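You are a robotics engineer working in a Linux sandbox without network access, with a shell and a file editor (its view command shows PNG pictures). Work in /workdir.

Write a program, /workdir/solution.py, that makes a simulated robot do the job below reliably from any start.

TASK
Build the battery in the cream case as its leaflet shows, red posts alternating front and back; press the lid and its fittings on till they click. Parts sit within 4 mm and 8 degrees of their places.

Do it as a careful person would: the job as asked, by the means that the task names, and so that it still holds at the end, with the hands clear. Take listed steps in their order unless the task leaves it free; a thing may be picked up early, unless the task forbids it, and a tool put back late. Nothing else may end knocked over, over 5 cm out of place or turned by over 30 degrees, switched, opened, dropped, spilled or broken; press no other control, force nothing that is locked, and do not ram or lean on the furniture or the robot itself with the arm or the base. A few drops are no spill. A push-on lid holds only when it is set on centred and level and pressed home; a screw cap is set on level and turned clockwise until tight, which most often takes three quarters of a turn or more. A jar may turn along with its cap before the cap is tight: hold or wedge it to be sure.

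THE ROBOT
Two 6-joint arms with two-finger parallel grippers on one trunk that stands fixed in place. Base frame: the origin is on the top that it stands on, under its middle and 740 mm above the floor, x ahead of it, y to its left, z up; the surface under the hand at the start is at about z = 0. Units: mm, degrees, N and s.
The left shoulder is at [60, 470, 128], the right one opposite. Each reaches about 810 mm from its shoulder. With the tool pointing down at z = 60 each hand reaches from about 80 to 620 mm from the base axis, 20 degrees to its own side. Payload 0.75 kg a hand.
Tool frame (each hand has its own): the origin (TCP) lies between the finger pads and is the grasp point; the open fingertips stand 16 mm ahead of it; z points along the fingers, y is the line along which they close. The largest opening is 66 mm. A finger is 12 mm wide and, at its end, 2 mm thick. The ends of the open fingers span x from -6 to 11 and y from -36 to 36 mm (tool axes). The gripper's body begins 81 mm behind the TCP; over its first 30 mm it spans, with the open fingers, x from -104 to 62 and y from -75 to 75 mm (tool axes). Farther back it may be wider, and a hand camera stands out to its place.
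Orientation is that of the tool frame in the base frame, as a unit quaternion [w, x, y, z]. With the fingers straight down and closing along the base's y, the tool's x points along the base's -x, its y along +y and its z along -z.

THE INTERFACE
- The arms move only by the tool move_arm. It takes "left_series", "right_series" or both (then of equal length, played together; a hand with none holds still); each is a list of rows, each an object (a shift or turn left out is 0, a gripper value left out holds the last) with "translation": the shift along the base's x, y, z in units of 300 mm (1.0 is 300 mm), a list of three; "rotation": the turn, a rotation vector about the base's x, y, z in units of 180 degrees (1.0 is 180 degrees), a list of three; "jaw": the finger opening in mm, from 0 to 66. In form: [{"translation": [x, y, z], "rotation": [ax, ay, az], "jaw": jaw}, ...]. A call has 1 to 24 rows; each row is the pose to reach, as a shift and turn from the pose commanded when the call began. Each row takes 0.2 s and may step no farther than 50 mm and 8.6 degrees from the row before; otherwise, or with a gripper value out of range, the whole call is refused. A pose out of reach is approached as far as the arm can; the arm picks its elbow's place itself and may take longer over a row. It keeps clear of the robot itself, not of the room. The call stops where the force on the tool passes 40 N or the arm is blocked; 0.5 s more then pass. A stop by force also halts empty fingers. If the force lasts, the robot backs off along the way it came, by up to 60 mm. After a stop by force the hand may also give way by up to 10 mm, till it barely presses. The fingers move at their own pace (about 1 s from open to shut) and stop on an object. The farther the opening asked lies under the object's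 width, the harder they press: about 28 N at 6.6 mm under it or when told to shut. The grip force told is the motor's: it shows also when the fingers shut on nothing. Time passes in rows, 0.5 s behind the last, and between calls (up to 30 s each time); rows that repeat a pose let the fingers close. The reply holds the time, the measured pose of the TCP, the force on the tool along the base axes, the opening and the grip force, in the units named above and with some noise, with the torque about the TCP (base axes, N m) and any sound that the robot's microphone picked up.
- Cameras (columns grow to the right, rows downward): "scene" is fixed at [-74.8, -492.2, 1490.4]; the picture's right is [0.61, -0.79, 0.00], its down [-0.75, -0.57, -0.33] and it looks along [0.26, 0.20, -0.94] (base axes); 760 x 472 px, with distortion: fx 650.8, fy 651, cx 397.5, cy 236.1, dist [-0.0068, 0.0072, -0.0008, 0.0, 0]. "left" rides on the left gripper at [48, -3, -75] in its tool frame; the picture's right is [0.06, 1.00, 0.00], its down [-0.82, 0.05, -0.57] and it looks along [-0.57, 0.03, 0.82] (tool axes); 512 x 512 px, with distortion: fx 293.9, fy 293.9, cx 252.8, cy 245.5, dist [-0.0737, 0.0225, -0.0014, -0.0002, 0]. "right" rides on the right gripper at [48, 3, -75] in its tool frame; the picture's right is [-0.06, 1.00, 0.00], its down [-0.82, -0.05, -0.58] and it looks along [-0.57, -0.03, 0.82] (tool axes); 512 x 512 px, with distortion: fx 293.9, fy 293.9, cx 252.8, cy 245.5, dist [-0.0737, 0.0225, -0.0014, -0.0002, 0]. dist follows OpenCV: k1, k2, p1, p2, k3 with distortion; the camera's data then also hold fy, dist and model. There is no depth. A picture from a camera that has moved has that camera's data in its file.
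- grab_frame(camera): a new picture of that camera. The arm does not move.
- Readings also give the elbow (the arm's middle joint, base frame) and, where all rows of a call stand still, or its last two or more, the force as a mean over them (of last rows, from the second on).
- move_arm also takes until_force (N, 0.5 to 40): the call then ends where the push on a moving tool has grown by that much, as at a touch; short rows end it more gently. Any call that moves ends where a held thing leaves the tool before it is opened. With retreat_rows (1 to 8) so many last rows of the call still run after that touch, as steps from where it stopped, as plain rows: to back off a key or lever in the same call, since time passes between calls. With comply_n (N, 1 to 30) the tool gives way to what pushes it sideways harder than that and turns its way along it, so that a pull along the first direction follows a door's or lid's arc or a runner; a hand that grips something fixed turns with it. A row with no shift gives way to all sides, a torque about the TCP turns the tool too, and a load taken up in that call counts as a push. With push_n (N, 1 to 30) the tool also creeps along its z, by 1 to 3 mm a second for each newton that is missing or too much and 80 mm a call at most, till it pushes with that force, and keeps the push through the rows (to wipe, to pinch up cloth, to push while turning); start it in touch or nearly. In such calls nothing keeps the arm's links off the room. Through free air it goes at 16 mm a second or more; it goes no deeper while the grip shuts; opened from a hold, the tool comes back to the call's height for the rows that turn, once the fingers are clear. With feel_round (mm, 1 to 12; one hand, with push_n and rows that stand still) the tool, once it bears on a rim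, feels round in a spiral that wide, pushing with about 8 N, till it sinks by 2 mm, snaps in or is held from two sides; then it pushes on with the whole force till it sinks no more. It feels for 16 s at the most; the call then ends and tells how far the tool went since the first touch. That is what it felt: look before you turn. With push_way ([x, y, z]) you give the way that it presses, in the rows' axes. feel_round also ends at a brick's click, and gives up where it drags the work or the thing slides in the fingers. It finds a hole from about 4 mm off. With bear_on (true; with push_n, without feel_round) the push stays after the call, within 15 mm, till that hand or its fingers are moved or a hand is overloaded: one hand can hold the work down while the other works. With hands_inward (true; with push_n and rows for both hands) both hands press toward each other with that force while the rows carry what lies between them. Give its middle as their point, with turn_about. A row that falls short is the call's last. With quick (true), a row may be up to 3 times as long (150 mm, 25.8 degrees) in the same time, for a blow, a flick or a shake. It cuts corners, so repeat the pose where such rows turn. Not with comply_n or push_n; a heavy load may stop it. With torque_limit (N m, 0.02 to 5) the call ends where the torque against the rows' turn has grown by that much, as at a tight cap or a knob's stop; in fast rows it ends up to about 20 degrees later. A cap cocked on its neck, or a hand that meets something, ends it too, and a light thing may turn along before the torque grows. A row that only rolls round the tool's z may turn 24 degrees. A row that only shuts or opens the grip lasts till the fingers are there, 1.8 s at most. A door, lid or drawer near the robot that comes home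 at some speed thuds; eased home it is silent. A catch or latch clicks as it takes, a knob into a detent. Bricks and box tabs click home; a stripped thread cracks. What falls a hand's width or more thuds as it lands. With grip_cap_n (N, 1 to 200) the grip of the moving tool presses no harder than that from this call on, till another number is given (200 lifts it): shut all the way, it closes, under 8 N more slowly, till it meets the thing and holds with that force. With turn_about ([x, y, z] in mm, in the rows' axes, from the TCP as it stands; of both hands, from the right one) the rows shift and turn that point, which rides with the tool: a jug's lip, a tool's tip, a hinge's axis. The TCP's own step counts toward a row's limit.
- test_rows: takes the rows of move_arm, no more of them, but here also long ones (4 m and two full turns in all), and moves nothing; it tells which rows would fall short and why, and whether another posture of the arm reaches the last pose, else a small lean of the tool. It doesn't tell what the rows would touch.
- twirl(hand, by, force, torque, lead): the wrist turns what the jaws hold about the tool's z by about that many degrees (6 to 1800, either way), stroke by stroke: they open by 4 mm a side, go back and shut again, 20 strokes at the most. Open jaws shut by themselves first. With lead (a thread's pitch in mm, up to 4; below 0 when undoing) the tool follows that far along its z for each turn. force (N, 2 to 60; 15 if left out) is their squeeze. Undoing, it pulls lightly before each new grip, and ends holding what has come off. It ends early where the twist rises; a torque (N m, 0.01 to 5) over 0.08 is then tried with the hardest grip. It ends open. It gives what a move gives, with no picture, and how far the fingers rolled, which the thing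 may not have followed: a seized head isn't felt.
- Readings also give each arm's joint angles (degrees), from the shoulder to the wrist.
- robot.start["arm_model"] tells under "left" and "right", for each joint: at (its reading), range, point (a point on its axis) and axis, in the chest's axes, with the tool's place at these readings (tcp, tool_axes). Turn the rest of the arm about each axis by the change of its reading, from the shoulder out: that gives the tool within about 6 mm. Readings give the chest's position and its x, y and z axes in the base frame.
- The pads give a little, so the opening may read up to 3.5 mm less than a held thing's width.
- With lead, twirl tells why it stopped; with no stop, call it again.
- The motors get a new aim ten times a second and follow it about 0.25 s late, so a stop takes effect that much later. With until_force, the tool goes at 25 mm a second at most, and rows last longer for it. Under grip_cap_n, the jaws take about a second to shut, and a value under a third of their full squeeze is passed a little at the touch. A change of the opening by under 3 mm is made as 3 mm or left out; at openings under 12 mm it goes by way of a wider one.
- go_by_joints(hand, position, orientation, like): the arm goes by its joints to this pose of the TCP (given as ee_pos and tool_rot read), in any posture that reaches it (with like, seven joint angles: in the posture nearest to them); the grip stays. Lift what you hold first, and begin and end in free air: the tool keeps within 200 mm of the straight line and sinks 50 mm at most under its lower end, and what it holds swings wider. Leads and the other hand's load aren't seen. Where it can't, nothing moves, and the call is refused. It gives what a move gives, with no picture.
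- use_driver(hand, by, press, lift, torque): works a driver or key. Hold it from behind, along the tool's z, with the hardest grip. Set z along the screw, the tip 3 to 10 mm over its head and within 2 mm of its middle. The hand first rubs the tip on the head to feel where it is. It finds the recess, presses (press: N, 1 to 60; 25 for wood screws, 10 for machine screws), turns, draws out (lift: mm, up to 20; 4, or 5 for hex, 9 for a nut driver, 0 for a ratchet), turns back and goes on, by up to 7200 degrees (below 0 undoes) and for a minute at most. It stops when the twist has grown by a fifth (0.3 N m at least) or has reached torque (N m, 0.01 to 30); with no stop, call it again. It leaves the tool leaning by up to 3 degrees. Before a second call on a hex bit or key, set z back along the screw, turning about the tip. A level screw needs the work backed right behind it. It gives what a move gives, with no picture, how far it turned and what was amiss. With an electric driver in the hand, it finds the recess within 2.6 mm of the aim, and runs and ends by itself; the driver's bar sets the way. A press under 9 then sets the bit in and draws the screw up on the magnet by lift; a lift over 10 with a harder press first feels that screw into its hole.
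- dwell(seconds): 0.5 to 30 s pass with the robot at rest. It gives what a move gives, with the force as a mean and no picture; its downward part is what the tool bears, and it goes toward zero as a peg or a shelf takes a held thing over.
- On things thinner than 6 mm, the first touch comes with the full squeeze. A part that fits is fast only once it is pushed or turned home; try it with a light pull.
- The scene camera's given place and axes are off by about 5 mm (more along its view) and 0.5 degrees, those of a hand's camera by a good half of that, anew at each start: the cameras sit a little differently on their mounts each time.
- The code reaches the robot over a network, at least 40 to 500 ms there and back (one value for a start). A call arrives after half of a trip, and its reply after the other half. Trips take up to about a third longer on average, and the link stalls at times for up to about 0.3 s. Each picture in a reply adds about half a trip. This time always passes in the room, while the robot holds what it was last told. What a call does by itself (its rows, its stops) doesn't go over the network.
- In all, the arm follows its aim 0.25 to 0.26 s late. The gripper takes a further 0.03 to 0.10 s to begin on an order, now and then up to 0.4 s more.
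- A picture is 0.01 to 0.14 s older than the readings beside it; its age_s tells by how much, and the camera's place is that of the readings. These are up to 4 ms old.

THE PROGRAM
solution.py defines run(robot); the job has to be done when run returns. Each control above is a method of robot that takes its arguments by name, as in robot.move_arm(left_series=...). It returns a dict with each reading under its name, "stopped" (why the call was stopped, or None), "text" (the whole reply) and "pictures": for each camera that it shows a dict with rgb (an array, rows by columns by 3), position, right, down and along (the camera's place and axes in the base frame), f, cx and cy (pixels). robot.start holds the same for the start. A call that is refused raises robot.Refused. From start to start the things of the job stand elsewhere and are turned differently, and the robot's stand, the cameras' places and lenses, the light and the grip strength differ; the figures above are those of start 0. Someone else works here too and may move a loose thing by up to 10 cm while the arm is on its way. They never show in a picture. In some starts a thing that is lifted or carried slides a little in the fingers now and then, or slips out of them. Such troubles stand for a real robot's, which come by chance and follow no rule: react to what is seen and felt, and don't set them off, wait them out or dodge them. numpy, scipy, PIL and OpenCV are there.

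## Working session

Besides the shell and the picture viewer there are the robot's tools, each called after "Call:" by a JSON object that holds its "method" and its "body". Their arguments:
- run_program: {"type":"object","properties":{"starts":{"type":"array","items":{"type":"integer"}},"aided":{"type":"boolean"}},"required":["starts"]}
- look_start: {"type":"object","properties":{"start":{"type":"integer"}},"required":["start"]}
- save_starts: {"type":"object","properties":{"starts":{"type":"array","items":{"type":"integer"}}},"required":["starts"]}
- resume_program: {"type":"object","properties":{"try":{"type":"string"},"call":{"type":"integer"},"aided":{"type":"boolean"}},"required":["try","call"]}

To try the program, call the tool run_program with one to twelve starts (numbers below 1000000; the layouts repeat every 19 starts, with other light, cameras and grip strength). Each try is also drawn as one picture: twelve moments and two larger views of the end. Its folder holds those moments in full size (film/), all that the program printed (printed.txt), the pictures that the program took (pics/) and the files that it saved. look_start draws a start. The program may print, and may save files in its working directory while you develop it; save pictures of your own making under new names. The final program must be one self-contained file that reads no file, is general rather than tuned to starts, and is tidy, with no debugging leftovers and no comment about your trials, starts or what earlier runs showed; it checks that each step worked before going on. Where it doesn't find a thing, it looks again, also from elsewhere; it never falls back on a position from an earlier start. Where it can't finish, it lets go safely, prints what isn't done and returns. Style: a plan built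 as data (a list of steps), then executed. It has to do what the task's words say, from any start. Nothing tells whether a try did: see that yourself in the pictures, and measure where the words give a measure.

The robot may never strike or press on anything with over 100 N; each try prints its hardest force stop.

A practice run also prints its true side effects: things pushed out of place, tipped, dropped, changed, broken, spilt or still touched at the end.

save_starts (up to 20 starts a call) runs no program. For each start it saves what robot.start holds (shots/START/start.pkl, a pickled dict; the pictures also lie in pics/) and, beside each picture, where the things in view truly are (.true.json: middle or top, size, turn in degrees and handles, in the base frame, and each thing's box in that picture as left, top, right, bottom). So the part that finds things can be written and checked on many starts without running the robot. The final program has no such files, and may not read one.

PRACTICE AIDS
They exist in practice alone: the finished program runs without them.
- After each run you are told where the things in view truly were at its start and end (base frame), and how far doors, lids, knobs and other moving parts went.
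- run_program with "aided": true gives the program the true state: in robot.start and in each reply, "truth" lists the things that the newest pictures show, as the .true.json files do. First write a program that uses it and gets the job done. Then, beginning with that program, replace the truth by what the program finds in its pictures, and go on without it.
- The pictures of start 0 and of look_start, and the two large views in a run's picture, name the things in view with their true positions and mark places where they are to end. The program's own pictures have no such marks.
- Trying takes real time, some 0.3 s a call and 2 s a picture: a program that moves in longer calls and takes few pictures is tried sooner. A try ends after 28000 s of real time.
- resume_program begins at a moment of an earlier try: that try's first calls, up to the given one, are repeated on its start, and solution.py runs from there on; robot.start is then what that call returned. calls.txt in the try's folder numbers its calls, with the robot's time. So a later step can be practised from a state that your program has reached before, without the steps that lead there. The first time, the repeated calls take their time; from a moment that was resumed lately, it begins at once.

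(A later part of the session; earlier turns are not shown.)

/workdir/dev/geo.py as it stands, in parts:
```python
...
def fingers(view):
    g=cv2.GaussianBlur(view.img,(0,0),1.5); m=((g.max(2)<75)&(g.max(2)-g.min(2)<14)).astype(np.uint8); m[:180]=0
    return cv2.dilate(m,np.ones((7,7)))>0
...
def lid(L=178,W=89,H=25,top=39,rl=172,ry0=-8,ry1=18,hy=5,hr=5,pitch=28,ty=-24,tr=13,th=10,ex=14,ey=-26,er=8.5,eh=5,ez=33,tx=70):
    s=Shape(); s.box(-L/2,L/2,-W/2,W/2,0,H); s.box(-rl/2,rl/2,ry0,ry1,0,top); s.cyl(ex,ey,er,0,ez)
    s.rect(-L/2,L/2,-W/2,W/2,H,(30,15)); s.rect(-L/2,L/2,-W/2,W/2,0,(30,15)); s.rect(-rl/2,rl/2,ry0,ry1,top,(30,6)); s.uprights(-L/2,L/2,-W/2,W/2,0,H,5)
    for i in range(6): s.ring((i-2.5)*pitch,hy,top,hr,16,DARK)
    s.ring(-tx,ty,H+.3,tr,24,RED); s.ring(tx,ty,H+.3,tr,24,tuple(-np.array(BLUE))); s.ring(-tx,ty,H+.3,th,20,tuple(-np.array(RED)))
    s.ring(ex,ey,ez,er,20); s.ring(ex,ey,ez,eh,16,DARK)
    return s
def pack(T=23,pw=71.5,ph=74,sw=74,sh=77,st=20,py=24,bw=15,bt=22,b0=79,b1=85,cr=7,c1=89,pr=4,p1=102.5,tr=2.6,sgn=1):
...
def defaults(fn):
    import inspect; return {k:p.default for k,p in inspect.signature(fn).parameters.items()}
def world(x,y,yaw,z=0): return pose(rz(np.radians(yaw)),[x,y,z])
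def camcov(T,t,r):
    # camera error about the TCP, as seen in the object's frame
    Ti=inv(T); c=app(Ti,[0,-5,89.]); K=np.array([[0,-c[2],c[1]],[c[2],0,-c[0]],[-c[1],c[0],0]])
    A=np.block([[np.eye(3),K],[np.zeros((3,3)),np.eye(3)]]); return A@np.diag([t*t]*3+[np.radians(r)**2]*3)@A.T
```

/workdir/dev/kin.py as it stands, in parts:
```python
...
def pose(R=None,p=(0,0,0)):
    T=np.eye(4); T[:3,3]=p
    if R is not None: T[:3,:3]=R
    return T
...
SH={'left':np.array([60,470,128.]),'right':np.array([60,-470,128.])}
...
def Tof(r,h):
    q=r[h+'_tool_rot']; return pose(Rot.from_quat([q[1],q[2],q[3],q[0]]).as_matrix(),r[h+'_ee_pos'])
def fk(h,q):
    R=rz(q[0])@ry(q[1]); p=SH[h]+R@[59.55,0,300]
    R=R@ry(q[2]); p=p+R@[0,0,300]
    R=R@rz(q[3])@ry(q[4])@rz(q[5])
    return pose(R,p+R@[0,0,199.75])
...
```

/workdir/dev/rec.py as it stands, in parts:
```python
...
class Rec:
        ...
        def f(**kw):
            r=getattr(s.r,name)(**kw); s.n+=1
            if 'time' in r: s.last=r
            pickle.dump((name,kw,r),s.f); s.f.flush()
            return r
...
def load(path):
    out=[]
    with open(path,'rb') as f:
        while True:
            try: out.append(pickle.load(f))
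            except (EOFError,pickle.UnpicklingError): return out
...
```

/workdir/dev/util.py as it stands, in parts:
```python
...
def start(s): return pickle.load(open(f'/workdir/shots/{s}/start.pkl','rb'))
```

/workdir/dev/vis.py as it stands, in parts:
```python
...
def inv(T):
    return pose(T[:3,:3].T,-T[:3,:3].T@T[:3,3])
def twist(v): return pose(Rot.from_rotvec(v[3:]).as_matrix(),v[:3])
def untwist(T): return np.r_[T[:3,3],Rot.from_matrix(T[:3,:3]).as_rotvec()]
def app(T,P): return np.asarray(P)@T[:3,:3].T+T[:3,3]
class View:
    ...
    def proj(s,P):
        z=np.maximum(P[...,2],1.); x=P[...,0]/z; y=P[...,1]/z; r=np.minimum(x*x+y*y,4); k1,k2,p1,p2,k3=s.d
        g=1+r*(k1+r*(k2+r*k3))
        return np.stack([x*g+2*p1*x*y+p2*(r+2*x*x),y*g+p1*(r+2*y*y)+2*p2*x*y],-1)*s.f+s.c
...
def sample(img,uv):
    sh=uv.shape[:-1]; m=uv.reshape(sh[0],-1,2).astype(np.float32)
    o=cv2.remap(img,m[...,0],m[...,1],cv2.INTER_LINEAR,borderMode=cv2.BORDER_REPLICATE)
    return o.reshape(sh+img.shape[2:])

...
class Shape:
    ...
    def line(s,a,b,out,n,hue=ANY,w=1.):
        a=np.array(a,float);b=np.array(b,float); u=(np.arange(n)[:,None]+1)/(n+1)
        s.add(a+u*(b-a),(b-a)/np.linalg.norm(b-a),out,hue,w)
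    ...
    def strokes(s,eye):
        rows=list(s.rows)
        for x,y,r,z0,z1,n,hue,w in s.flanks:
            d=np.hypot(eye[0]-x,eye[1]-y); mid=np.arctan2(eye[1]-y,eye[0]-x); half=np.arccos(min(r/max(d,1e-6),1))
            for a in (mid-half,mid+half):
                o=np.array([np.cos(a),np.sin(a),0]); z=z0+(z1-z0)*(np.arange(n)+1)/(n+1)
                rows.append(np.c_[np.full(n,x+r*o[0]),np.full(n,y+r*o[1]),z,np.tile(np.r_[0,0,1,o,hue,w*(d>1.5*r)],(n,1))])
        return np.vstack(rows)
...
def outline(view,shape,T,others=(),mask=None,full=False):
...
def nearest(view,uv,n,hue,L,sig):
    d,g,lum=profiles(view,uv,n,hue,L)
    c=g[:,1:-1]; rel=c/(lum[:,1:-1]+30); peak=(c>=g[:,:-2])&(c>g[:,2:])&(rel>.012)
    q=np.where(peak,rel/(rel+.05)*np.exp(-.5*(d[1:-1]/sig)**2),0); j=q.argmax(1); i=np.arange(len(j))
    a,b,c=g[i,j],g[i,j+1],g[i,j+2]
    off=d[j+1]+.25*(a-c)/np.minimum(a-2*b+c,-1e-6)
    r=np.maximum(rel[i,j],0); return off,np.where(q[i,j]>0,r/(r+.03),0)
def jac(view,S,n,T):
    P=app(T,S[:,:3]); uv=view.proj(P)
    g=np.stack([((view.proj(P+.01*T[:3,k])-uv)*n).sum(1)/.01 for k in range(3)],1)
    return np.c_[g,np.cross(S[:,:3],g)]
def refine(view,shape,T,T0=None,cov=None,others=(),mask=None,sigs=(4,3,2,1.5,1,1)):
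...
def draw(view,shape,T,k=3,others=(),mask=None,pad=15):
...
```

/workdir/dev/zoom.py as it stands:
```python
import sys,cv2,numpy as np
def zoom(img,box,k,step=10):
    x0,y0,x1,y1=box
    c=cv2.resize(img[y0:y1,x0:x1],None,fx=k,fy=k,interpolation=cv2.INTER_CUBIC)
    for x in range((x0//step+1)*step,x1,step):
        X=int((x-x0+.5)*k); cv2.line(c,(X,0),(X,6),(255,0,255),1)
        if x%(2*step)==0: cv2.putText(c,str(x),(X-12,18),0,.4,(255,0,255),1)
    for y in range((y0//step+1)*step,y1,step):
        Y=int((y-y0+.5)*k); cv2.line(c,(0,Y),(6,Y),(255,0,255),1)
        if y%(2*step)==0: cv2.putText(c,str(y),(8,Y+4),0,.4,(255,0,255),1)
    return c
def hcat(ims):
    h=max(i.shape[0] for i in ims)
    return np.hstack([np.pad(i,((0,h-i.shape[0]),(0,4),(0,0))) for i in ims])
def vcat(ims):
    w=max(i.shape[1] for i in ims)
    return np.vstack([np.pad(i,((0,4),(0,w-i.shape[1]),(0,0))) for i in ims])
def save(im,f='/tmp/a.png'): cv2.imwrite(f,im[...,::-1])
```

```bash
cd /workdir/dev; cat > g3.py <<'EOF'
import os; os.environ['OPENBLAS_NUM_THREADS']='1'
from geo import *
import pickle
from scipy.optimize import least_squares
D=pickle.load(open('g2.pkl','rb'))
def frames(h,q):
    R0=rz(q[0]); R1=R0@ry(q[1]); e=SH[h]+R1@[59.55,0,300]; R2=R1@ry(q[2]); w=e+R2@[0,0,300]; R3=R2@rz(q[3]); R4=R3@ry(q[4]); R5=R4@rz(q[5])
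    pts=[SH[h],SH[h],e,w,w,w]; axs=[R0[:,2],R1[:,1],R2[:,1],R3[:,2],R4[:,1],R5[:,2]]
    m=[(1,.8,SH[h]+R1@[20,0,205]),(2,.32,e+R2@[0,0,105]),(3,.41,e+R2@[0,0,250]),(4,.12,w+R4@[0,0,45]),(5,.7,w+R5@[-10,0,80])]
    return np.array([sum(np.cross(c-pts[j],[0,0,-9.81*k])@axs[j] for i,k,c in m if i>=j)/1000 for j in range(6)])
def run(rows,W,h,mode,verbose=False):
    rows=[r for r in rows if r['h']==h and r['sc']>.75]
    tau=np.array([frames(h,r['q']) for r in rows]); sg=np.array([np.tanh((r['q']-r['qp'])/.003) for r in rows])
    def pred(x,j):
        r=rows[j]; dq=np.radians(x[:6]+x[6:12]*tau[j]*('c' in mode)+x[12:18]*sg[j]*('b' in mode)+x[27:33]*np.tanh(tau[j]/.03)*('g' in mode))
        Tt=r['Tt']@inv(fk(h,r['q']))@fk(h,r['q']+dq)
        return Tt,Tt@r['C']@twist(np.r_[x[18:21],np.radians(x[21:24])])
    def res(x,raw=False):
        Wc=W@pose(rz(np.radians(x[26])),[x[24],x[25],0]); o=[]
        for j,r in enumerate(rows):
            Tt,Tc=pred(x,j); meas=Wc@inv(r['T']); 
            if raw:
                X=meas@inv(Tc)@Tt; o.append(np.r_[X[:3,3]-Tt[:3,3],np.degrees(Rot.from_matrix(X[:3,:3]@Tt[:3,:3].T).as_rotvec())]); continue
            e=untwist(inv(r['T'])@inv(Tc)@Wc); c=r['cov']*.3+camcov(r['T'],.4,.15)
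            o.append(np.linalg.solve(np.linalg.cholesky(c),e))
        if raw: return np.array(o)
        return np.r_[np.ravel(o),x/np.r_[[5]*6,[1]*6,[1]*6,[4]*3,[.4]*3,.4,.4,.4,[1]*6]]
    s=least_squares(res,np.zeros(33),loss='soft_l1'); x=s.x; e=res(x,True)
    print(h,mode,'cost',round(s.cost/len(rows),2),'rms',np.sqrt((e**2).mean(0)))
    print('   off',x[:6],'comp',x[6:12],'bl',x[12:18],'g',x[27:33],'\n   cam',x[18:24],'W',x[24:27])
    if verbose:
        for r,ee,t in zip(rows,e,tau): print(r['i'],r['call'][:2],np.degrees(r['q']).round(0),ee,t[1:])
if __name__=='__main__':
  for s,(W,rows) in D.items():
    print('start',s)
    for mode in ('','c','cb','cbg'): run(rows,W,'right',mode)
    run(rows,W,'left','cb')
EOF
time python3 g3.py
```

```text
start 6
right  cost 0.64 rms [0.35 0.28 0.23 0.07 0.12 0.03]
   off [-1.34 -0.19 -0.07  2.9   0.54 -1.73] comp [-0. -0. -0. -0. -0. -0.] bl [ 0. -0.  0. -0.  0.  0.] g [0. 0. 0. 0. 0. 0.] 
   cam [-0.63 -1.55  2.89 -0.01 -0.11 -0.06] W [-1.45  0.16 -0.99]
right c cost 0.63 rms [0.35 0.29 0.23 0.07 0.12 0.03]
   off [-1.38 -0.33 -0.06  2.9   0.56 -1.75] comp [ 0.    0.01  0.01  0.09  0.02 -0.11] bl [ 0.  0.  0. -0. -0. -0.] g [0. 0. 0. 0. 0. 0.] 
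   cam [-0.61 -1.62  3.06 -0.01 -0.11 -0.07] W [-1.03  0.15 -1.01]
right cb cost 0.63 rms [0.35 0.29 0.23 0.07 0.12 0.03]
   off [-1.38 -0.33 -0.06  2.9   0.56 -1.75] comp [ 0.    0.01  0.01  0.07  0.02 -0.09] bl [ 0.   -0.   -0.   -0.   -0.   -0.01] g [0. 0. 0. 0. 0. 0.] 
   cam [-0.62 -1.63  3.06 -0.01 -0.11 -0.07] W [-1.02  0.15 -1.01]
right cbg cost 0.63 rms [0.35 0.29 0.23 0.07 0.12 0.03]
   off [-1.38 -0.32 -0.05  2.9   0.56 -1.74] comp [-0.    0.01  0.01 -0.07  0.04 -0.  ] bl [ 0.   -0.   -0.   -0.   -0.   -0.01] g [ 0.   -0.01 -0.    0.02 -0.   -0.04] 
   cam [-0.61 -1.63  3.07 -0.01 -0.11 -0.07] W [-1.01  0.15 -1.01]
left cb cost 0.96 rms [0.36 0.32 0.34 0.11 0.08 0.08]
   off [-1.46  0.66 -2.04  3.09 -1.27 -1.12] comp [ 0.   -0.    0.38 -0.06 -0.32  0.26] bl [ 0.   -0.   -0.   -0.02 -0.01  0.01] g [0. 0. 0. 0. 0. 0.] 
   cam [2.44 3.72 3.73 0.26 0.07 0.05] W [-0.22 -0.04 -1.  ]
start 9
right  cost 2.31 rms [1.76 0.51 0.5  0.21 0.54 0.09]
   off [-1.56 -0.1  -0.32  3.9   0.94 -3.67] comp [-0.  0.  0.  0.  0.  0.] bl [ 0.  0. -0. -0.  0.  0.] g [0. 0. 0. 0. 0. 0.] 
   cam [ 3.46  0.85  2.85  0.18  0.02 -0.03] W [-2.29  0.22 -0.38]
right c cost 2.3 rms [1.77 0.5  0.52 0.2  0.54 0.09]
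   off [-1.54  0.06  0.22  3.9   0.93 -3.65] comp [-0.   -0.02 -0.16  0.03  0.12  0.25] bl [-0.  0. -0. -0. -0. -0.] g [0. 0. 0. 0. 0. 0.] 
   cam [ 3.46  0.89  2.74  0.17  0.02 -0.03] W [-2.58  0.22 -0.37]
right cb cost 2.29 rms [1.78 0.5  0.51 0.2  0.54 0.09]
   off [-1.54  0.04  0.22  3.9   0.93 -3.65] comp [-0.   -0.02 -0.16  0.03  0.12  0.28] bl [ 0.   -0.    0.01 -0.    0.01 -0.01] g [0. 0. 0. 0. 0. 0.] 
   cam [ 3.47  0.89  2.75  0.17  0.02 -0.03] W [-2.55  0.22 -0.38]
right cbg cost 2.25 rms [1.76 0.51 0.51 0.2  0.54 0.08]
   off [-1.57 -0.02  0.23  3.91  0.97 -3.69] comp [ 0.   -0.01 -0.16 -0.57  0.53  0.01] bl [ 0.01 -0.    0.01 -0.    0.01 -0.01] g [-0.   -0.    0.01  0.07 -0.04  0.06] 
   cam [ 3.45  0.77  2.97  0.17  0.02 -0.03] W [-2.32  0.22 -0.36]
left cb cost 1.68 rms [0.95 0.19 0.5  0.08 0.28 0.07]
   off [-0.65  0.3  -1.35 -1.29 -1.77 -1.58] comp [-0.   -0.02  0.13  0.71 -0.14 -0.19] bl [-0.    0.    0.01 -0.01  0.03 -0.02] g [0. 0. 0. 0. 0. 0.] 
   cam [-0.64 -1.02  4.74 -0.05 -0.01 -0.03] W [ 5.12  0.2  -0.56]
start 14
right  cost 2.27 rms [1.19 3.27 0.59 0.1  0.46 0.04]
   off [ 0.93  0.19 -0.04 -3.07  0.22 -3.86] comp [-0.  0. -0. -0. -0. -0.] bl [ 0. -0.  0. -0.  0. -0.] g [0. 0. 0. 0. 0. 0.] 
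   cam [ 4.99 -0.56 -6.97  0.15  0.05 -0.02] W [ 2.24 -0.23 -0.13]
right c cost 2.27 rms [1.19 3.27 0.59 0.1  0.46 0.04]
   off [ 0.91  0.07 -0.12 -3.07  0.23 -3.87] comp [ 0.    0.01  0.03  0.13 -0.06 -0.06] bl [-0. -0.  0. -0. -0.  0.] g [0. 0. 0. 0. 0. 0.] 
   cam [ 4.99 -0.61 -6.87  0.15  0.05 -0.02] W [ 2.55 -0.23 -0.14]
right cb cost 2.26 rms [1.18 3.27 0.58 0.1  0.46 0.04]
   off [ 0.91  0.06 -0.03 -3.07  0.22 -3.87] comp [ 0.    0.01  0.01  0.14 -0.05 -0.07] bl [-0.   -0.01 -0.    0.   -0.   -0.  ] g [0. 0. 0. 0. 0. 0.] 
   cam [ 5.   -0.6  -6.89  0.15  0.05 -0.02] W [ 2.56 -0.24 -0.14]
right cbg cost 2.26 rms [1.18 3.27 0.58 0.1  0.45 0.04]
   off [ 0.91  0.06 -0.04 -3.07  0.22 -3.87] comp [-0.    0.01  0.01  0.09 -0.01 -0.  ] bl [-0.   -0.01 -0.    0.   -0.   -0.  ] g [-0.    0.   -0.    0.01 -0.   -0.01] 
   cam [ 5.   -0.6  -6.88  0.15  0.05 -0.02] W [ 2.57 -0.24 -0.14]
left cb cost 1.13 rms [0.32 0.28 0.37 0.07 0.13 0.06]
   off [-0.24  0.67  0.49  2.27  0.66 -0.68] comp [ 0.   -0.04 -0.06 -0.59  0.07  0.35] bl [-0.01 -0.01  0.01 -0.05 -0.   -0.02] g [0. 0. 0. 0. 0. 0.] 
   cam [ 1.78 -0.33  1.77  0.33 -0.07 -0.07] W [-1.92 -0.2   0.21]
real	1m48.489s
user	1m47.670s
sys	0m0.090s
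```

```bash
cd /workdir
cd dev; cat > g4.py <<'EOF'
import os; os.environ['OPENBLAS_NUM_THREADS']='1'
from geo import *
import pickle
from g3 import frames
D=pickle.load(open('g2.pkl','rb'))
def tool(h,q,x,tau):
    q=q+np.radians(x[:6]+x[12:18]*tau)
    B=pose(rx(np.radians(x[21]))@ry(np.radians(x[22])),SH[h]+x[18:21])
    R=rz(q[0])@rx(np.radians(x[26]))@ry(q[1]); p=R@[59.55,x[27],300+x[23]]
    R=R@rx(np.radians(x[28]))@ry(q[2]); p=p+R@[0,0,300+x[24]]
    R=R@rz(q[3])@rx(np.radians(x[29]))@ry(q[4])@rz(q[5])
    return B@pose(R,p+R@[0,0,199.75+x[25]])
def run(rows,W,h,use,show=False):
    rows=[r for r in rows if r['h']==h and r['sc']>.78]; tau=[frames(h,r['q']) for r in rows]
    sig=np.r_[[4]*6,[4]*3,[.3]*3,[1e-4]*18,.3,.3,.3]
    for k,(ix,s) in dict(comp=([13,14,15,16],.5),base=([18,19,20],4),tilt=([21,22],.5),len=([23,24],3),tl=([25],3),skew=([26,28,29],.5),free=([30,31,32],10)).items():
        if k in use: sig[ix]=s
    Ls=[np.linalg.inv(np.linalg.cholesky(r['cov']*.3+camcov(r['T'],.2,.05))) for r in rows]
    pre=[r['Tt']@inv(fk(h,r['q'])) for r in rows]
    def res(x):
        Wc=W@pose(rz(np.radians(x[32])),[x[30],x[31],0]); M=twist(np.r_[x[6:9],np.radians(x[9:12])])
        return np.array([L@untwist(inv(r['T'])@inv(p@tool(h,r['q'],x,t)@r['C']@M)@Wc) for r,L,t,p in zip(rows,Ls,tau,pre)])
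    x=np.zeros(33); ix=np.where(sig>1e-3)[0]
    for it in range(8):
        e=res(x)
        if it in(0,3): J=np.stack([(res(x+1e-3*np.eye(33)[k])-e)/1e-3 for k in ix],-1)
        w=1/(1+(e**2).sum(1)/(12 if it>1 else 1e4))
        H=np.einsum('n,nik,nil->kl',w,J,J)+np.diag(sig[ix]**-2.); x[ix]-=np.linalg.solve(H,np.einsum('n,nik,ni->k',w,J,e)+x[ix]/sig[ix]**2)
    e=res(x); c=np.log(1+(e**2).sum(1)/12)*12
    print(h,use.ljust(22),'cost %.0f prior %.0f med %.2f'%(c.sum(),((x/sig)**2).sum(),np.median(c)),'off',x[:6],'cam',x[6:9],'extra',x[[i for i in ix if i>11]])
    return x
if __name__=='__main__':
  X={}
  for s,(W,rows) in D.items():
    print('start',s)
    for use in ('','free','comp','base','len','tilt','skew','base tilt len comp skew'): x=run(rows,W,'right',use)
    for use in ('','base','comp','base comp'): run(rows,W,'left',use)
EOF
time python3 g4.py
```

```text
start 6
right                        cost 222 prior 32 med 2.55 off [-1.4  -0.21 -0.05  2.89  0.54 -1.73] cam [-0.63 -1.56  2.89] extra [-1.18  0.48 -1.05]
right free                   cost 219 prior 2 med 2.53 off [-1.01 -0.17 -0.08  2.9   0.53 -1.7 ] cam [-0.6  -1.52  2.84] extra [-2.63 -1.75 -0.7 ]
right comp                   cost 222 prior 19 med 2.33 off [-1.4  -0.44  0.01  2.9   0.56 -1.76] cam [-0.59 -1.65  3.13] extra [ 0.02  0.01  0.18  0.03 -0.68  0.2  -1.03]
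right base                   cost 218 prior 5 med 2.60 off [-0.54 -0.16 -0.06  2.9   0.5  -1.7 ] cam [-0.61 -1.61  2.99] extra [ 4.44 -4.35  0.32 -0.03 -0.02 -0.21]
right len                    cost 224 prior 19 med 2.69 off [-1.4  -0.21 -0.03  2.9   0.52 -1.73] cam [-0.64 -1.4   2.53] extra [-0.33 -0.58 -0.65  0.18 -1.05]
right tilt                   cost 199 prior 26 med 2.20 off [-1.32 -0.47 -0.02  2.78  0.54 -1.78] cam [-0.64 -1.6   2.9 ] extra [-0.12  0.24 -1.04  0.42 -0.93]
right skew                   cost 198 prior 28 med 2.13 off [-1.29 -0.2  -0.04  2.78  0.53 -1.7 ] cam [-0.7  -1.53  2.82] extra [ 0.17 -0.04 -0.07 -1.16  0.49 -0.9 ]
right base tilt len comp skew cost 183 prior 5 med 1.86 off [-0.56 -0.48 -0.19  2.78  0.51 -1.69] cam [-0.66 -1.66  2.93] extra [ 0.    0.03 -0.19  0.13  3.59 -4.1   0.42 -0.25  0.22 -0.09  0.16  0.11 -0.03 -0.07 -0.03 -0.02 -0.18]
left                        cost 114 prior 15 med 3.42 off [-1.45  0.49 -0.26  3.1  -1.52 -1.28] cam [2.44 3.99 3.56] extra [-0.47 -0.09 -0.87]
left base                   cost 99 prior 8 med 2.75 off [-0.91  0.56 -0.1   3.1  -1.67 -1.26] cam [2.37 3.39 3.98] extra [-5.74 -2.24  2.14 -0.02  0.03 -0.37]
left comp                   cost 108 prior 15 med 3.25 off [-1.45  0.68 -1.42  3.09 -1.45 -1.27] cam [2.42 4.09 3.28] extra [-0.01  0.27 -0.1  -0.27 -0.34 -0.04 -0.87]
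left base comp              cost 86 prior 11 med 2.49 off [-0.9   0.77 -1.39  3.1  -1.67 -1.23] cam [2.35 2.68 5.09] extra [-0.01  0.29  0.37  0.4  -6.17 -1.64  3.61 -0.01  0.03 -0.39]
start 9
right                        cost 517 prior 47 med 5.68 off [-1.69 -0.15 -0.24  3.9   0.9  -3.66] cam [3.5  0.74 2.83] extra [-1.68  0.92 -0.53]
right free                   cost 507 prior 4 med 5.39 off [-2.06 -0.08 -0.32  3.9   0.9  -3.63] cam [3.49 0.82 2.74] extra [-0.65  3.52 -0.92]
right comp                   cost 523 prior 36 med 5.63 off [-1.69 -0.24  0.12  3.91  0.91 -3.65] cam [3.53 0.66 3.  ] extra [ 0.   -0.08  0.28  0.08 -1.41  0.75 -0.54]
right base                   cost 507 prior 5 med 5.47 off [-1.27 -0.07 -0.31  3.9   0.88 -3.64] cam [3.49 0.8  2.77] extra [ 1.42 -3.57  0.14 -0.02 -0.01 -0.13]
right len                    cost 519 prior 18 med 5.58 off [-1.67 -0.13 -0.27  3.9   0.9  -3.64] cam [3.49 1.28 1.79] extra [-1.17 -0.81 -0.9   0.45 -0.54]
right tilt                   cost 495 prior 46 med 5.46 off [-1.62 -0.2  -0.26  3.79  0.92 -3.64] cam [3.54 0.76 2.86] extra [ 0.04  0.17 -1.67  0.91 -0.47]
right skew                   cost 448 prior 44 med 3.89 off [-1.5  -0.15 -0.27  3.6   0.92 -3.68] cam [3.46 0.76 2.94] extra [ 0.37 -0.    0.06 -1.62  0.91 -0.39]
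right base tilt len comp skew cost 422 prior 5 med 3.54 off [-1.21 -0.14 -0.38  3.62  0.85 -3.62] cam [3.44 0.55 3.03] extra [-0.01  0.01  0.03  0.26  0.58 -3.27  1.43 -0.21  0.08 -0.64  0.06  0.39 -0.01  0.02 -0.02 -0.   -0.1 ]
left                        cost 202 prior 22 med 2.89 off [-0.44  0.48 -1.14 -1.44 -1.12 -1.62] cam [-0.7  -2.73  1.41] extra [ 0.99  0.4  -0.37]
left base                   cost 117 prior 4 med 3.12 off [-0.19  0.23 -1.16 -1.35 -1.68 -1.45] cam [-0.23  0.04  3.14] extra [-4.85  3.6  -2.52  0.02  0.03 -0.2 ]
left comp                   cost 176 prior 23 med 3.51 off [-0.53 -0.08  0.56 -1.25 -1.31 -1.73] cam [-0.71 -3.06  3.95] extra [ 0.   -0.31  1.06 -0.06  0.92  0.37 -0.33]
left base comp              cost 101 prior 7 med 2.76 off [-0.14  0.75 -1.74 -1.36 -1.72 -1.36] cam [-0.42 -0.31  4.43] extra [-0.06  0.14  0.48  0.   -5.39  4.19 -1.37  0.03  0.03 -0.23]
start 14
right                        cost 330 prior 44 med 2.68 off [ 1.03  0.24 -0.11 -3.07  0.24 -3.85] cam [ 5.01 -0.53 -6.97] extra [ 1.67 -0.78 -0.04]
right free                   cost 321 prior 7 med 2.48 off [ 0.32  0.16 -0.02 -3.07  0.23 -3.84] cam [ 5.01 -0.6  -6.94] extra [ 4.26  3.68 -0.76]
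right comp                   cost 337 prior 34 med 2.68 off [ 1.03  0.36 -0.3  -3.07  0.22 -3.85] cam [ 5.   -0.43 -7.16] extra [-0.01  0.04 -0.15 -0.12  1.4  -0.66 -0.04]
right base                   cost 322 prior 7 med 2.50 off [ 1.06  0.16 -0.03 -3.07  0.24 -3.84] cam [ 5.02 -0.58 -6.98] extra [ 1.25  1.9  -0.11  0.01 -0.   -0.03]
right len                    cost 339 prior 24 med 2.94 off [ 1.03  0.22 -0.08 -3.06  0.23 -3.85] cam [ 5.01 -0.74 -6.53] extra [ 0.48  0.61  1.16 -0.54 -0.05]
right tilt                   cost 307 prior 48 med 2.40 off [ 1.01 -0.26 -0.11 -3.04  0.25 -3.86] cam [ 5.03 -0.68 -7.  ] extra [-0.46  0.18  1.72 -0.81 -0.06]
right skew                   cost 328 prior 44 med 2.76 off [ 1.01  0.24 -0.12 -3.03  0.25 -3.81] cam [ 5.01 -0.57 -6.93] extra [-0.03 -0.01 -0.07  1.66 -0.78 -0.04]
right base tilt len comp skew cost 289 prior 9 med 2.18 off [ 1.03 -0.48  0.15 -3.01  0.25 -3.8 ] cam [ 5.02 -0.39 -7.55] extra [ 0.   -0.04 -0.26 -0.21  1.27  1.92 -0.71 -0.57  0.22 -0.    0.12  0.01 -0.02 -0.08  0.01 -0.   -0.02]
left                        cost 152 prior 13 med 3.31 off [-0.31  0.54 -0.1   2.31  0.84 -0.71] cam [ 1.76 -0.26  2.16] extra [-0.89 -0.38  0.16]
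left base                   cost 110 prior 3 med 3.02 off [-0.34  0.13  0.85  2.25  0.38 -0.61] cam [ 1.94 -1.    2.77] extra [ 1.35 -2.27  2.34 -0.02 -0.01  0.03]
left comp                   cost 137 prior 9 med 3.24 off [-0.29  1.26 -0.17  2.3   0.69 -0.62] cam [1.82 0.52 0.68] extra [-0.07  0.01 -0.85 -0.07 -0.56 -0.24  0.09]
left base comp              cost 109 prior 3 med 3.04 off [-0.33  0.09  0.85  2.25  0.38 -0.61] cam [ 1.94 -1.15  3.03] extra [ 0.    0.01  0.12  0.05  1.36 -2.36  2.49 -0.02 -0.01  0.03]
real	0m12.203s
user	0m11.692s
sys	0m0.138s
```

```bash
cd /workdir/dev; cat > arm.py <<'EOF'
import os; os.environ['OPENBLAS_NUM_THREADS']='1'
from vis import *
def skew(p): return np.array([[0,-p[2],p[1]],[p[2],0,-p[0]],[-p[1],p[0],0]])
def adj(T): R=T[:3,:3]; return np.block([[R,skew(T[:3,3])@R],[np.zeros((3,3)),R]])
OFFS=[(0,0,0),(0,0,0),(59.55,0,300),(0,0,300),(0,0,0),(0,0,0)]; TURN=[rz,ry,ry,rz,ry,rz]
def sigma():
    s=np.tile([.3,.3,.3,.1,.1,.1],(7,1)); s[0,:5]=3,3,1.5,.3,.3; s[1,3]=.3
    for j,(k,v) in enumerate(zip((5,4,4,5,4,5),(1.2,.7,.7,3,2,3))): s[j,k]=v
    s[6]=3,3,4,.3,.3,.3; s[:,3:]=np.radians(s[:,3:]); return s.ravel()
class Cal:
    def __init__(s,h,start):
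        s.h=h; s.C=inv(Tof(start,h))@View(start['pictures'][h]).T; s.x=np.zeros(42)
    def chain(s,q):
        T=pose(p=SH[s.h]); F=[]
        for j in range(6):
            T=T@pose(p=OFFS[j])@twist(s.x[6*j:6*j+6]); F.append(T); T=T@pose(TURN[j](q[j]))
        tool=T@pose(p=(0,0,199.75)); F.append(tool@s.C@twist(s.x[36:])); return tool,F
    def tool(s,Tread,q): return s.chain(q)[0]@inv(fk(s.h,q))@Tread
    def cam(s,Tcam,q):
        T=s.tool(Tcam@inv(s.C),q)@s.C@twist(s.x[36:]); return T
    def solve(s,obs,W,iters=6):
        sg=np.r_[sigma(),50,50,.3]; y=np.zeros(3); W0=W
        for it in range(iters):
            H=np.diag(sg**-2.); b=-np.r_[s.x,y]/sg**2; es=[]
            for Tcam,q,T,cov in obs:
                F=s.chain(q)[1]; e=untwist(inv(W)@s.cam(Tcam,q)@T); Wi=inv(W)
                J=np.c_[np.hstack([adj(Wi@f) for f in F]),-np.eye(6)[:,[0,1,5]]]; A=np.linalg.inv(cov); m=e@A@e; es.append(m)
                w=1/(1+m/(12*4**max(0,4-it))); H+=w*J.T@A@J; b-=w*J.T@A@e
            d=np.linalg.solve(H,b); s.x+=d[:42]; y+=d[42:]; W=W@twist([d[42],d[43],0,0,0,d[44]])
        s.P=np.linalg.inv(H); return W,np.array(es)
EOF
cat > g5.py <<'EOF'
from arm import *
from geo import *
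import pickle
D=pickle.load(open('g2.pkl','rb')); out={}
for s,(W,rows) in D.items():
    L=load(f'../runs/005_start{s}/log.pkl')
    for h in ('right','left'):
        c=Cal(h,L[0][2]); obs=[(r['Tt']@r['C'],r['q'],r['T'],r['cov']*.3+camcov(r['T'],.2,.05)) for r in rows if r['h']==h and r['sc']>.78]
        W2,es=c.solve(obs,W,8); print(s,h,np.median(es).round(1),untwist(inv(W)@W2)[:2],c.x[36:39],np.sqrt(np.diag(c.P))[36:39]); out[s,h]=(c,W2)
pickle.dump(out,open('g5.pkl','wb'))
L=load('../runs/005_start6/log.pkl'); ims=[r['pictures']['right']['rgb'] for n,k,r in L[-14:] if n=='grab_frame']
ims=[zoom((255*(i/255.)**.55).astype(np.uint8),(130,130,380,512),2,20) for i in ims[-7:]]
save(vcat([hcat([ims[0],ims[2],ims[6]])]))
EOF
python3 g5.py
```

```text
6 right 1.9 [-4.63 -6.15] [-0.63 -1.54  2.76] [0.26 0.25 0.38]
6 left 2.2 [-5.67 12.67] [2.41 3.42 3.53] [0.28 0.35 0.51]
9 right 4.1 [-7.08 -7.66] [3.44 0.87 2.77] [0.25 0.24 0.35]
9 left 2.0 [2.83 8.3 ] [-0.68 -0.19  3.79] [0.3  0.33 0.51]
14 right 2.3 [5.58 6.21] [ 4.99 -0.78 -6.92] [0.28 0.24 0.35]
14 left 2.1 [-3.3   0.06] [ 1.83 -0.84  2.6 ] [0.28 0.3  0.47]
```

View /tmp/a.png

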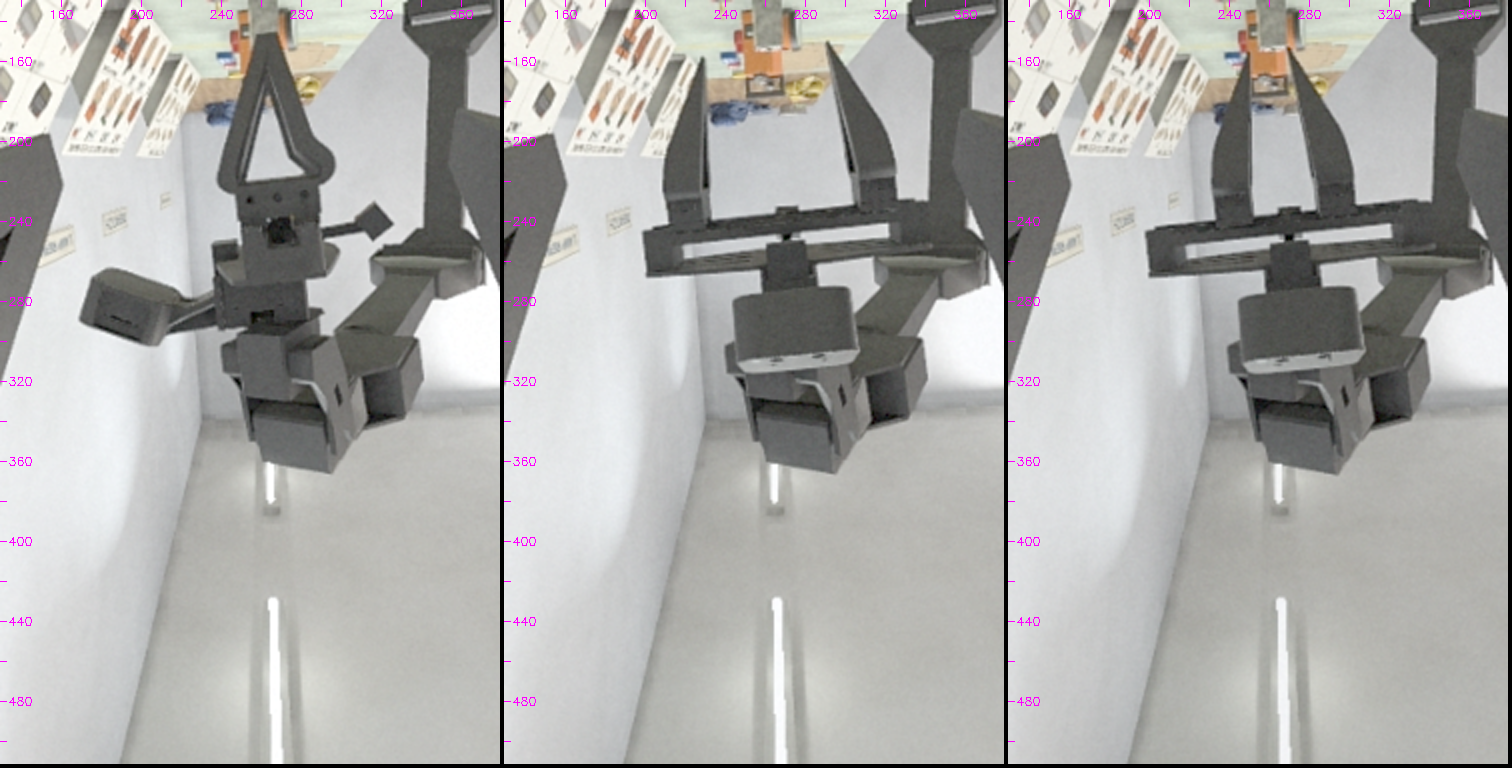

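```bash
cd /workdir/dev; cat > g6.py <<'EOF'
from arm import *
from geo import *
import pickle
C=pickle.load(open('g5.pkl','rb')); s=6
L=load(f'../runs/005_start{s}/log.pkl'); idx=[i for i,(n,k,r) in enumerate(L) if n=='grab_frame'][-7:]
cr,Wr=C[s,'right']; cl,Wl=C[s,'left']; ims=[]
for i,ax in ((idx[0],0),(idx[6],1)):
    v=View(L[i][2]['pictures']['right']); rd=L[i-1][2]
    Tc=cr.cam(v.T,qof(rd,'right')); Tl=Wr@inv(Wl)@cl.tool(Tof(rd,'left'),qof(rd,'left')); X=inv(Tc)@Tl
    k=4; a=np.arange(-115,95,1/k); z=np.arange(-170,25,1/k); A,Z=np.meshgrid(a,z); P=np.zeros(A.shape+(3,)); P[...,ax]=A; P[...,2]=Z
    im=(255*(sample(v.img,v.proj(app(X,P)))/255)**.55).astype(np.uint8)
    for t in range(-100,95,20): cv2.line(im,((t+115)*k,0),((t+115)*k,2000),(255,0,255),1); cv2.putText(im,str(t),((t+115)*k+2,12),0,.45,(255,0,0),1)
    for t in range(-160,25,20): cv2.line(im,(0,(t+170)*k),(2000,(t+170)*k),(255,0,255),1); cv2.putText(im,str(t),(2,(t+170)*k-2),0,.45,(255,0,0),1)
    ims.append(im); print(inv(X)[:3,3],rd['left_width'])
save(hcat(ims))
EOF
python3 g6.py
```

```text
[  -1.57 -321.94  -52.09] 66.0
[-321.25    1.57  -51.68] 19.6
```

View /tmp/a.png

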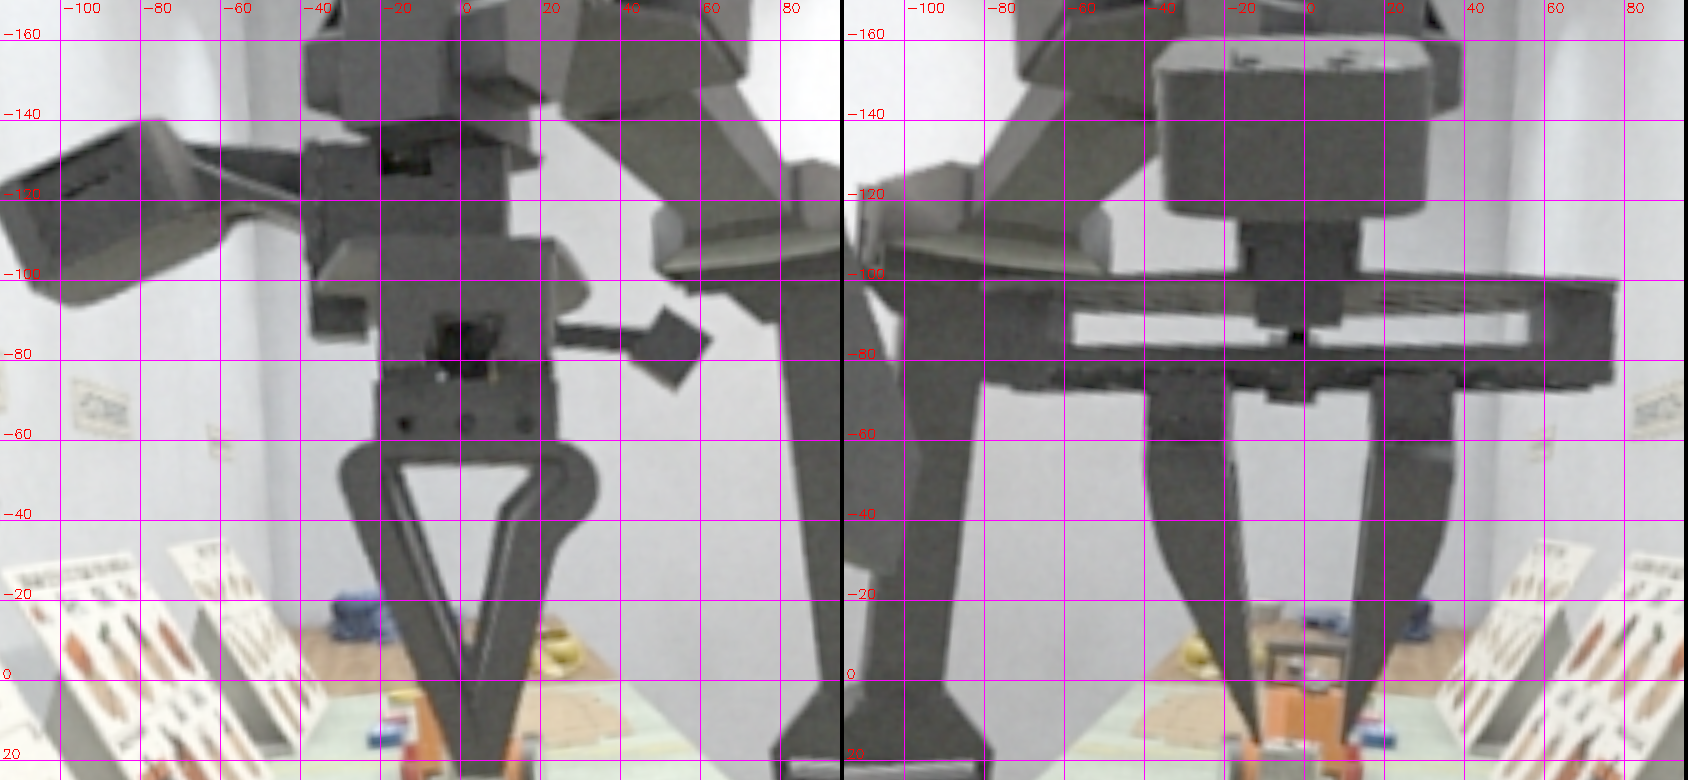

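```bash
cd /workdir
cd dev; cat > g7.py <<'EOF'
from arm import *
from geo import *
import pickle
c,Wc=pickle.load(open('g5.pkl','rb'))[14,'right']; G=Wc@inv(world(257,-99,-93))
L=load('../runs/004_start14/log.pkl')
def V(i):
    v=View(L[i][2]['pictures']['right']); v.mask=fingers(v); v.T=inv(G)@c.cam(v.T,qof(L[i-1][2],'right')); return v
def calib2(fn,dims,free,views,W,sigs=(6,6,5,4,3,3,2,2,1.5,1.5,1,1,1,1)):
    dims=dict(dims); nf=len(free); sl=[np.zeros(6) for v in views]
    for sig in sigs:
        N=nf+3+6*len(views); H=np.eye(N)*1e-3; b=np.zeros(N); sh=fn(**dims); shs=[fn(**{**dims,k:dims[k]+.01}) for k in free]
        for i,v in enumerate(views):
            T=inv(v.T)@W@twist(sl[i])
            S,uv,n,hue,ok=outline(v,sh,T,mask=v.mask,full=True); eye=inv(T)[:3,3]
            Jd=np.stack([((v.proj(app(T,s2.strokes(eye)[:,:3]))-uv)*n).sum(1)/.01 for s2 in shs],1)[ok]
            S,uv,n,hue=S[ok],uv[ok],n[ok],hue[ok]
            k=slice(nf+3+6*i,nf+9+6*i); I=np.linalg.inv(camcov(T,.5,.15))*.3; H[k,k]+=I; b[k]-=I@sl[i]
            if len(S)<3: continue
            off,w=nearest(v,uv,n,hue,int(2*sig+1),sig)
            J=np.zeros((len(S),N)); J[:,:nf]=Jd; Jp=jac(v,S,n,T); J[:,k]=Jp; J[:,nf:nf+3]=Jp[:,[0,1,5]]; W_=w/(1+(off/(.7*sig))**2)**2
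            H+=J.T@(W_[:,None]*J); b+=J.T@(W_*off)
        x=np.linalg.solve(H+np.diag([1.]*nf+[.1,.1,10]+[0]*(N-nf-3)),b)
        for j,k in enumerate(free): dims[k]+=x[j]
        W=W@twist([x[nf],x[nf+1],0,0,0,x[nf+2]])
        for i in range(len(views)): sl[i]+=x[nf+3+6*i:nf+9+6*i]
    sd=np.sqrt(np.diag(np.linalg.inv(H)))[:nf]*.4
    print(', '.join('%s=%.1f(%.1f)'%(k,dims[k],s) for k,s in zip(free,sd)),W[:3,3]); Ts=[inv(v.T)@W@twist(s) for v,s in zip(views,sl)]
    print([round(refine(v,fn(**dims),T,mask=v.mask,sigs=(1,))[1],2) for v,T in zip(views,Ts)])
    return dims,Ts
if __name__=='__main__':
    vs=[V(i) for i in [54,58,62,66,70]]
    d,Ts=calib2(lid,{**defaults(lid),**dict(hy=9,ry0=-4,ry1=22,hr=5.5,ty=-22,ey=-22)},[k for k in defaults(lid) if k!='pitch'],vs,world(433,-110,-90))
    a=hcat([draw(v,lid(**d),T,1.5,mask=v.mask) for v,T in zip(vs,Ts)][1:5:3])
    vs=[V(i) for i in [34,38,42,46,50]]
    d,Ts=calib2(pack,{**defaults(pack),**dict(sgn=-1,py=22,sh=75,ph=72,b0=77,b1=83,c1=87)},[k for k in defaults(pack) if k not in('ph','sw','sgn')],vs,world(101,-72,121))
    b=hcat([draw(v,pack(**d),T,2.5,mask=v.mask) for v,T in zip(vs,Ts)][1:])
    save(vcat([a,b]))
EOF
python3 g7.py
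```

```text
L=178.0(0.1), W=88.9(0.1), H=26.8(0.1), top=38.9(0.1), rl=168.0(0.1), ry0=-4.0(0.0), ry1=22.0(0.0), hy=9.0(0.0), hr=5.8(0.0), ty=-22.0(0.0), tr=13.4(0.0), th=9.6(0.0), ex=14.8(0.1), ey=-24.2(0.1), er=7.2(0.0), eh=4.6(0.1), ez=36.8(0.2), tx=70.1(0.0) [ 433.21 -109.9     0.  ]
[0.83, 0.82, 0.8, 0.83, 0.8]
T=22.6(0.1), pw=72.5(0.1), sh=73.0(0.1), st=20.2(0.1), py=22.0(0.0), bw=13.9(0.0), bt=23.0(0.1), b0=77.6(0.1), b1=82.8(0.1), cr=6.8(0.0), c1=87.7(0.1), pr=4.0(0.0), p1=102.5(0.1), tr=2.4(0.0) [101.48 -72.3    0.  ]
[0.69, 0.75, 0.71, 0.73, 0.78]
```

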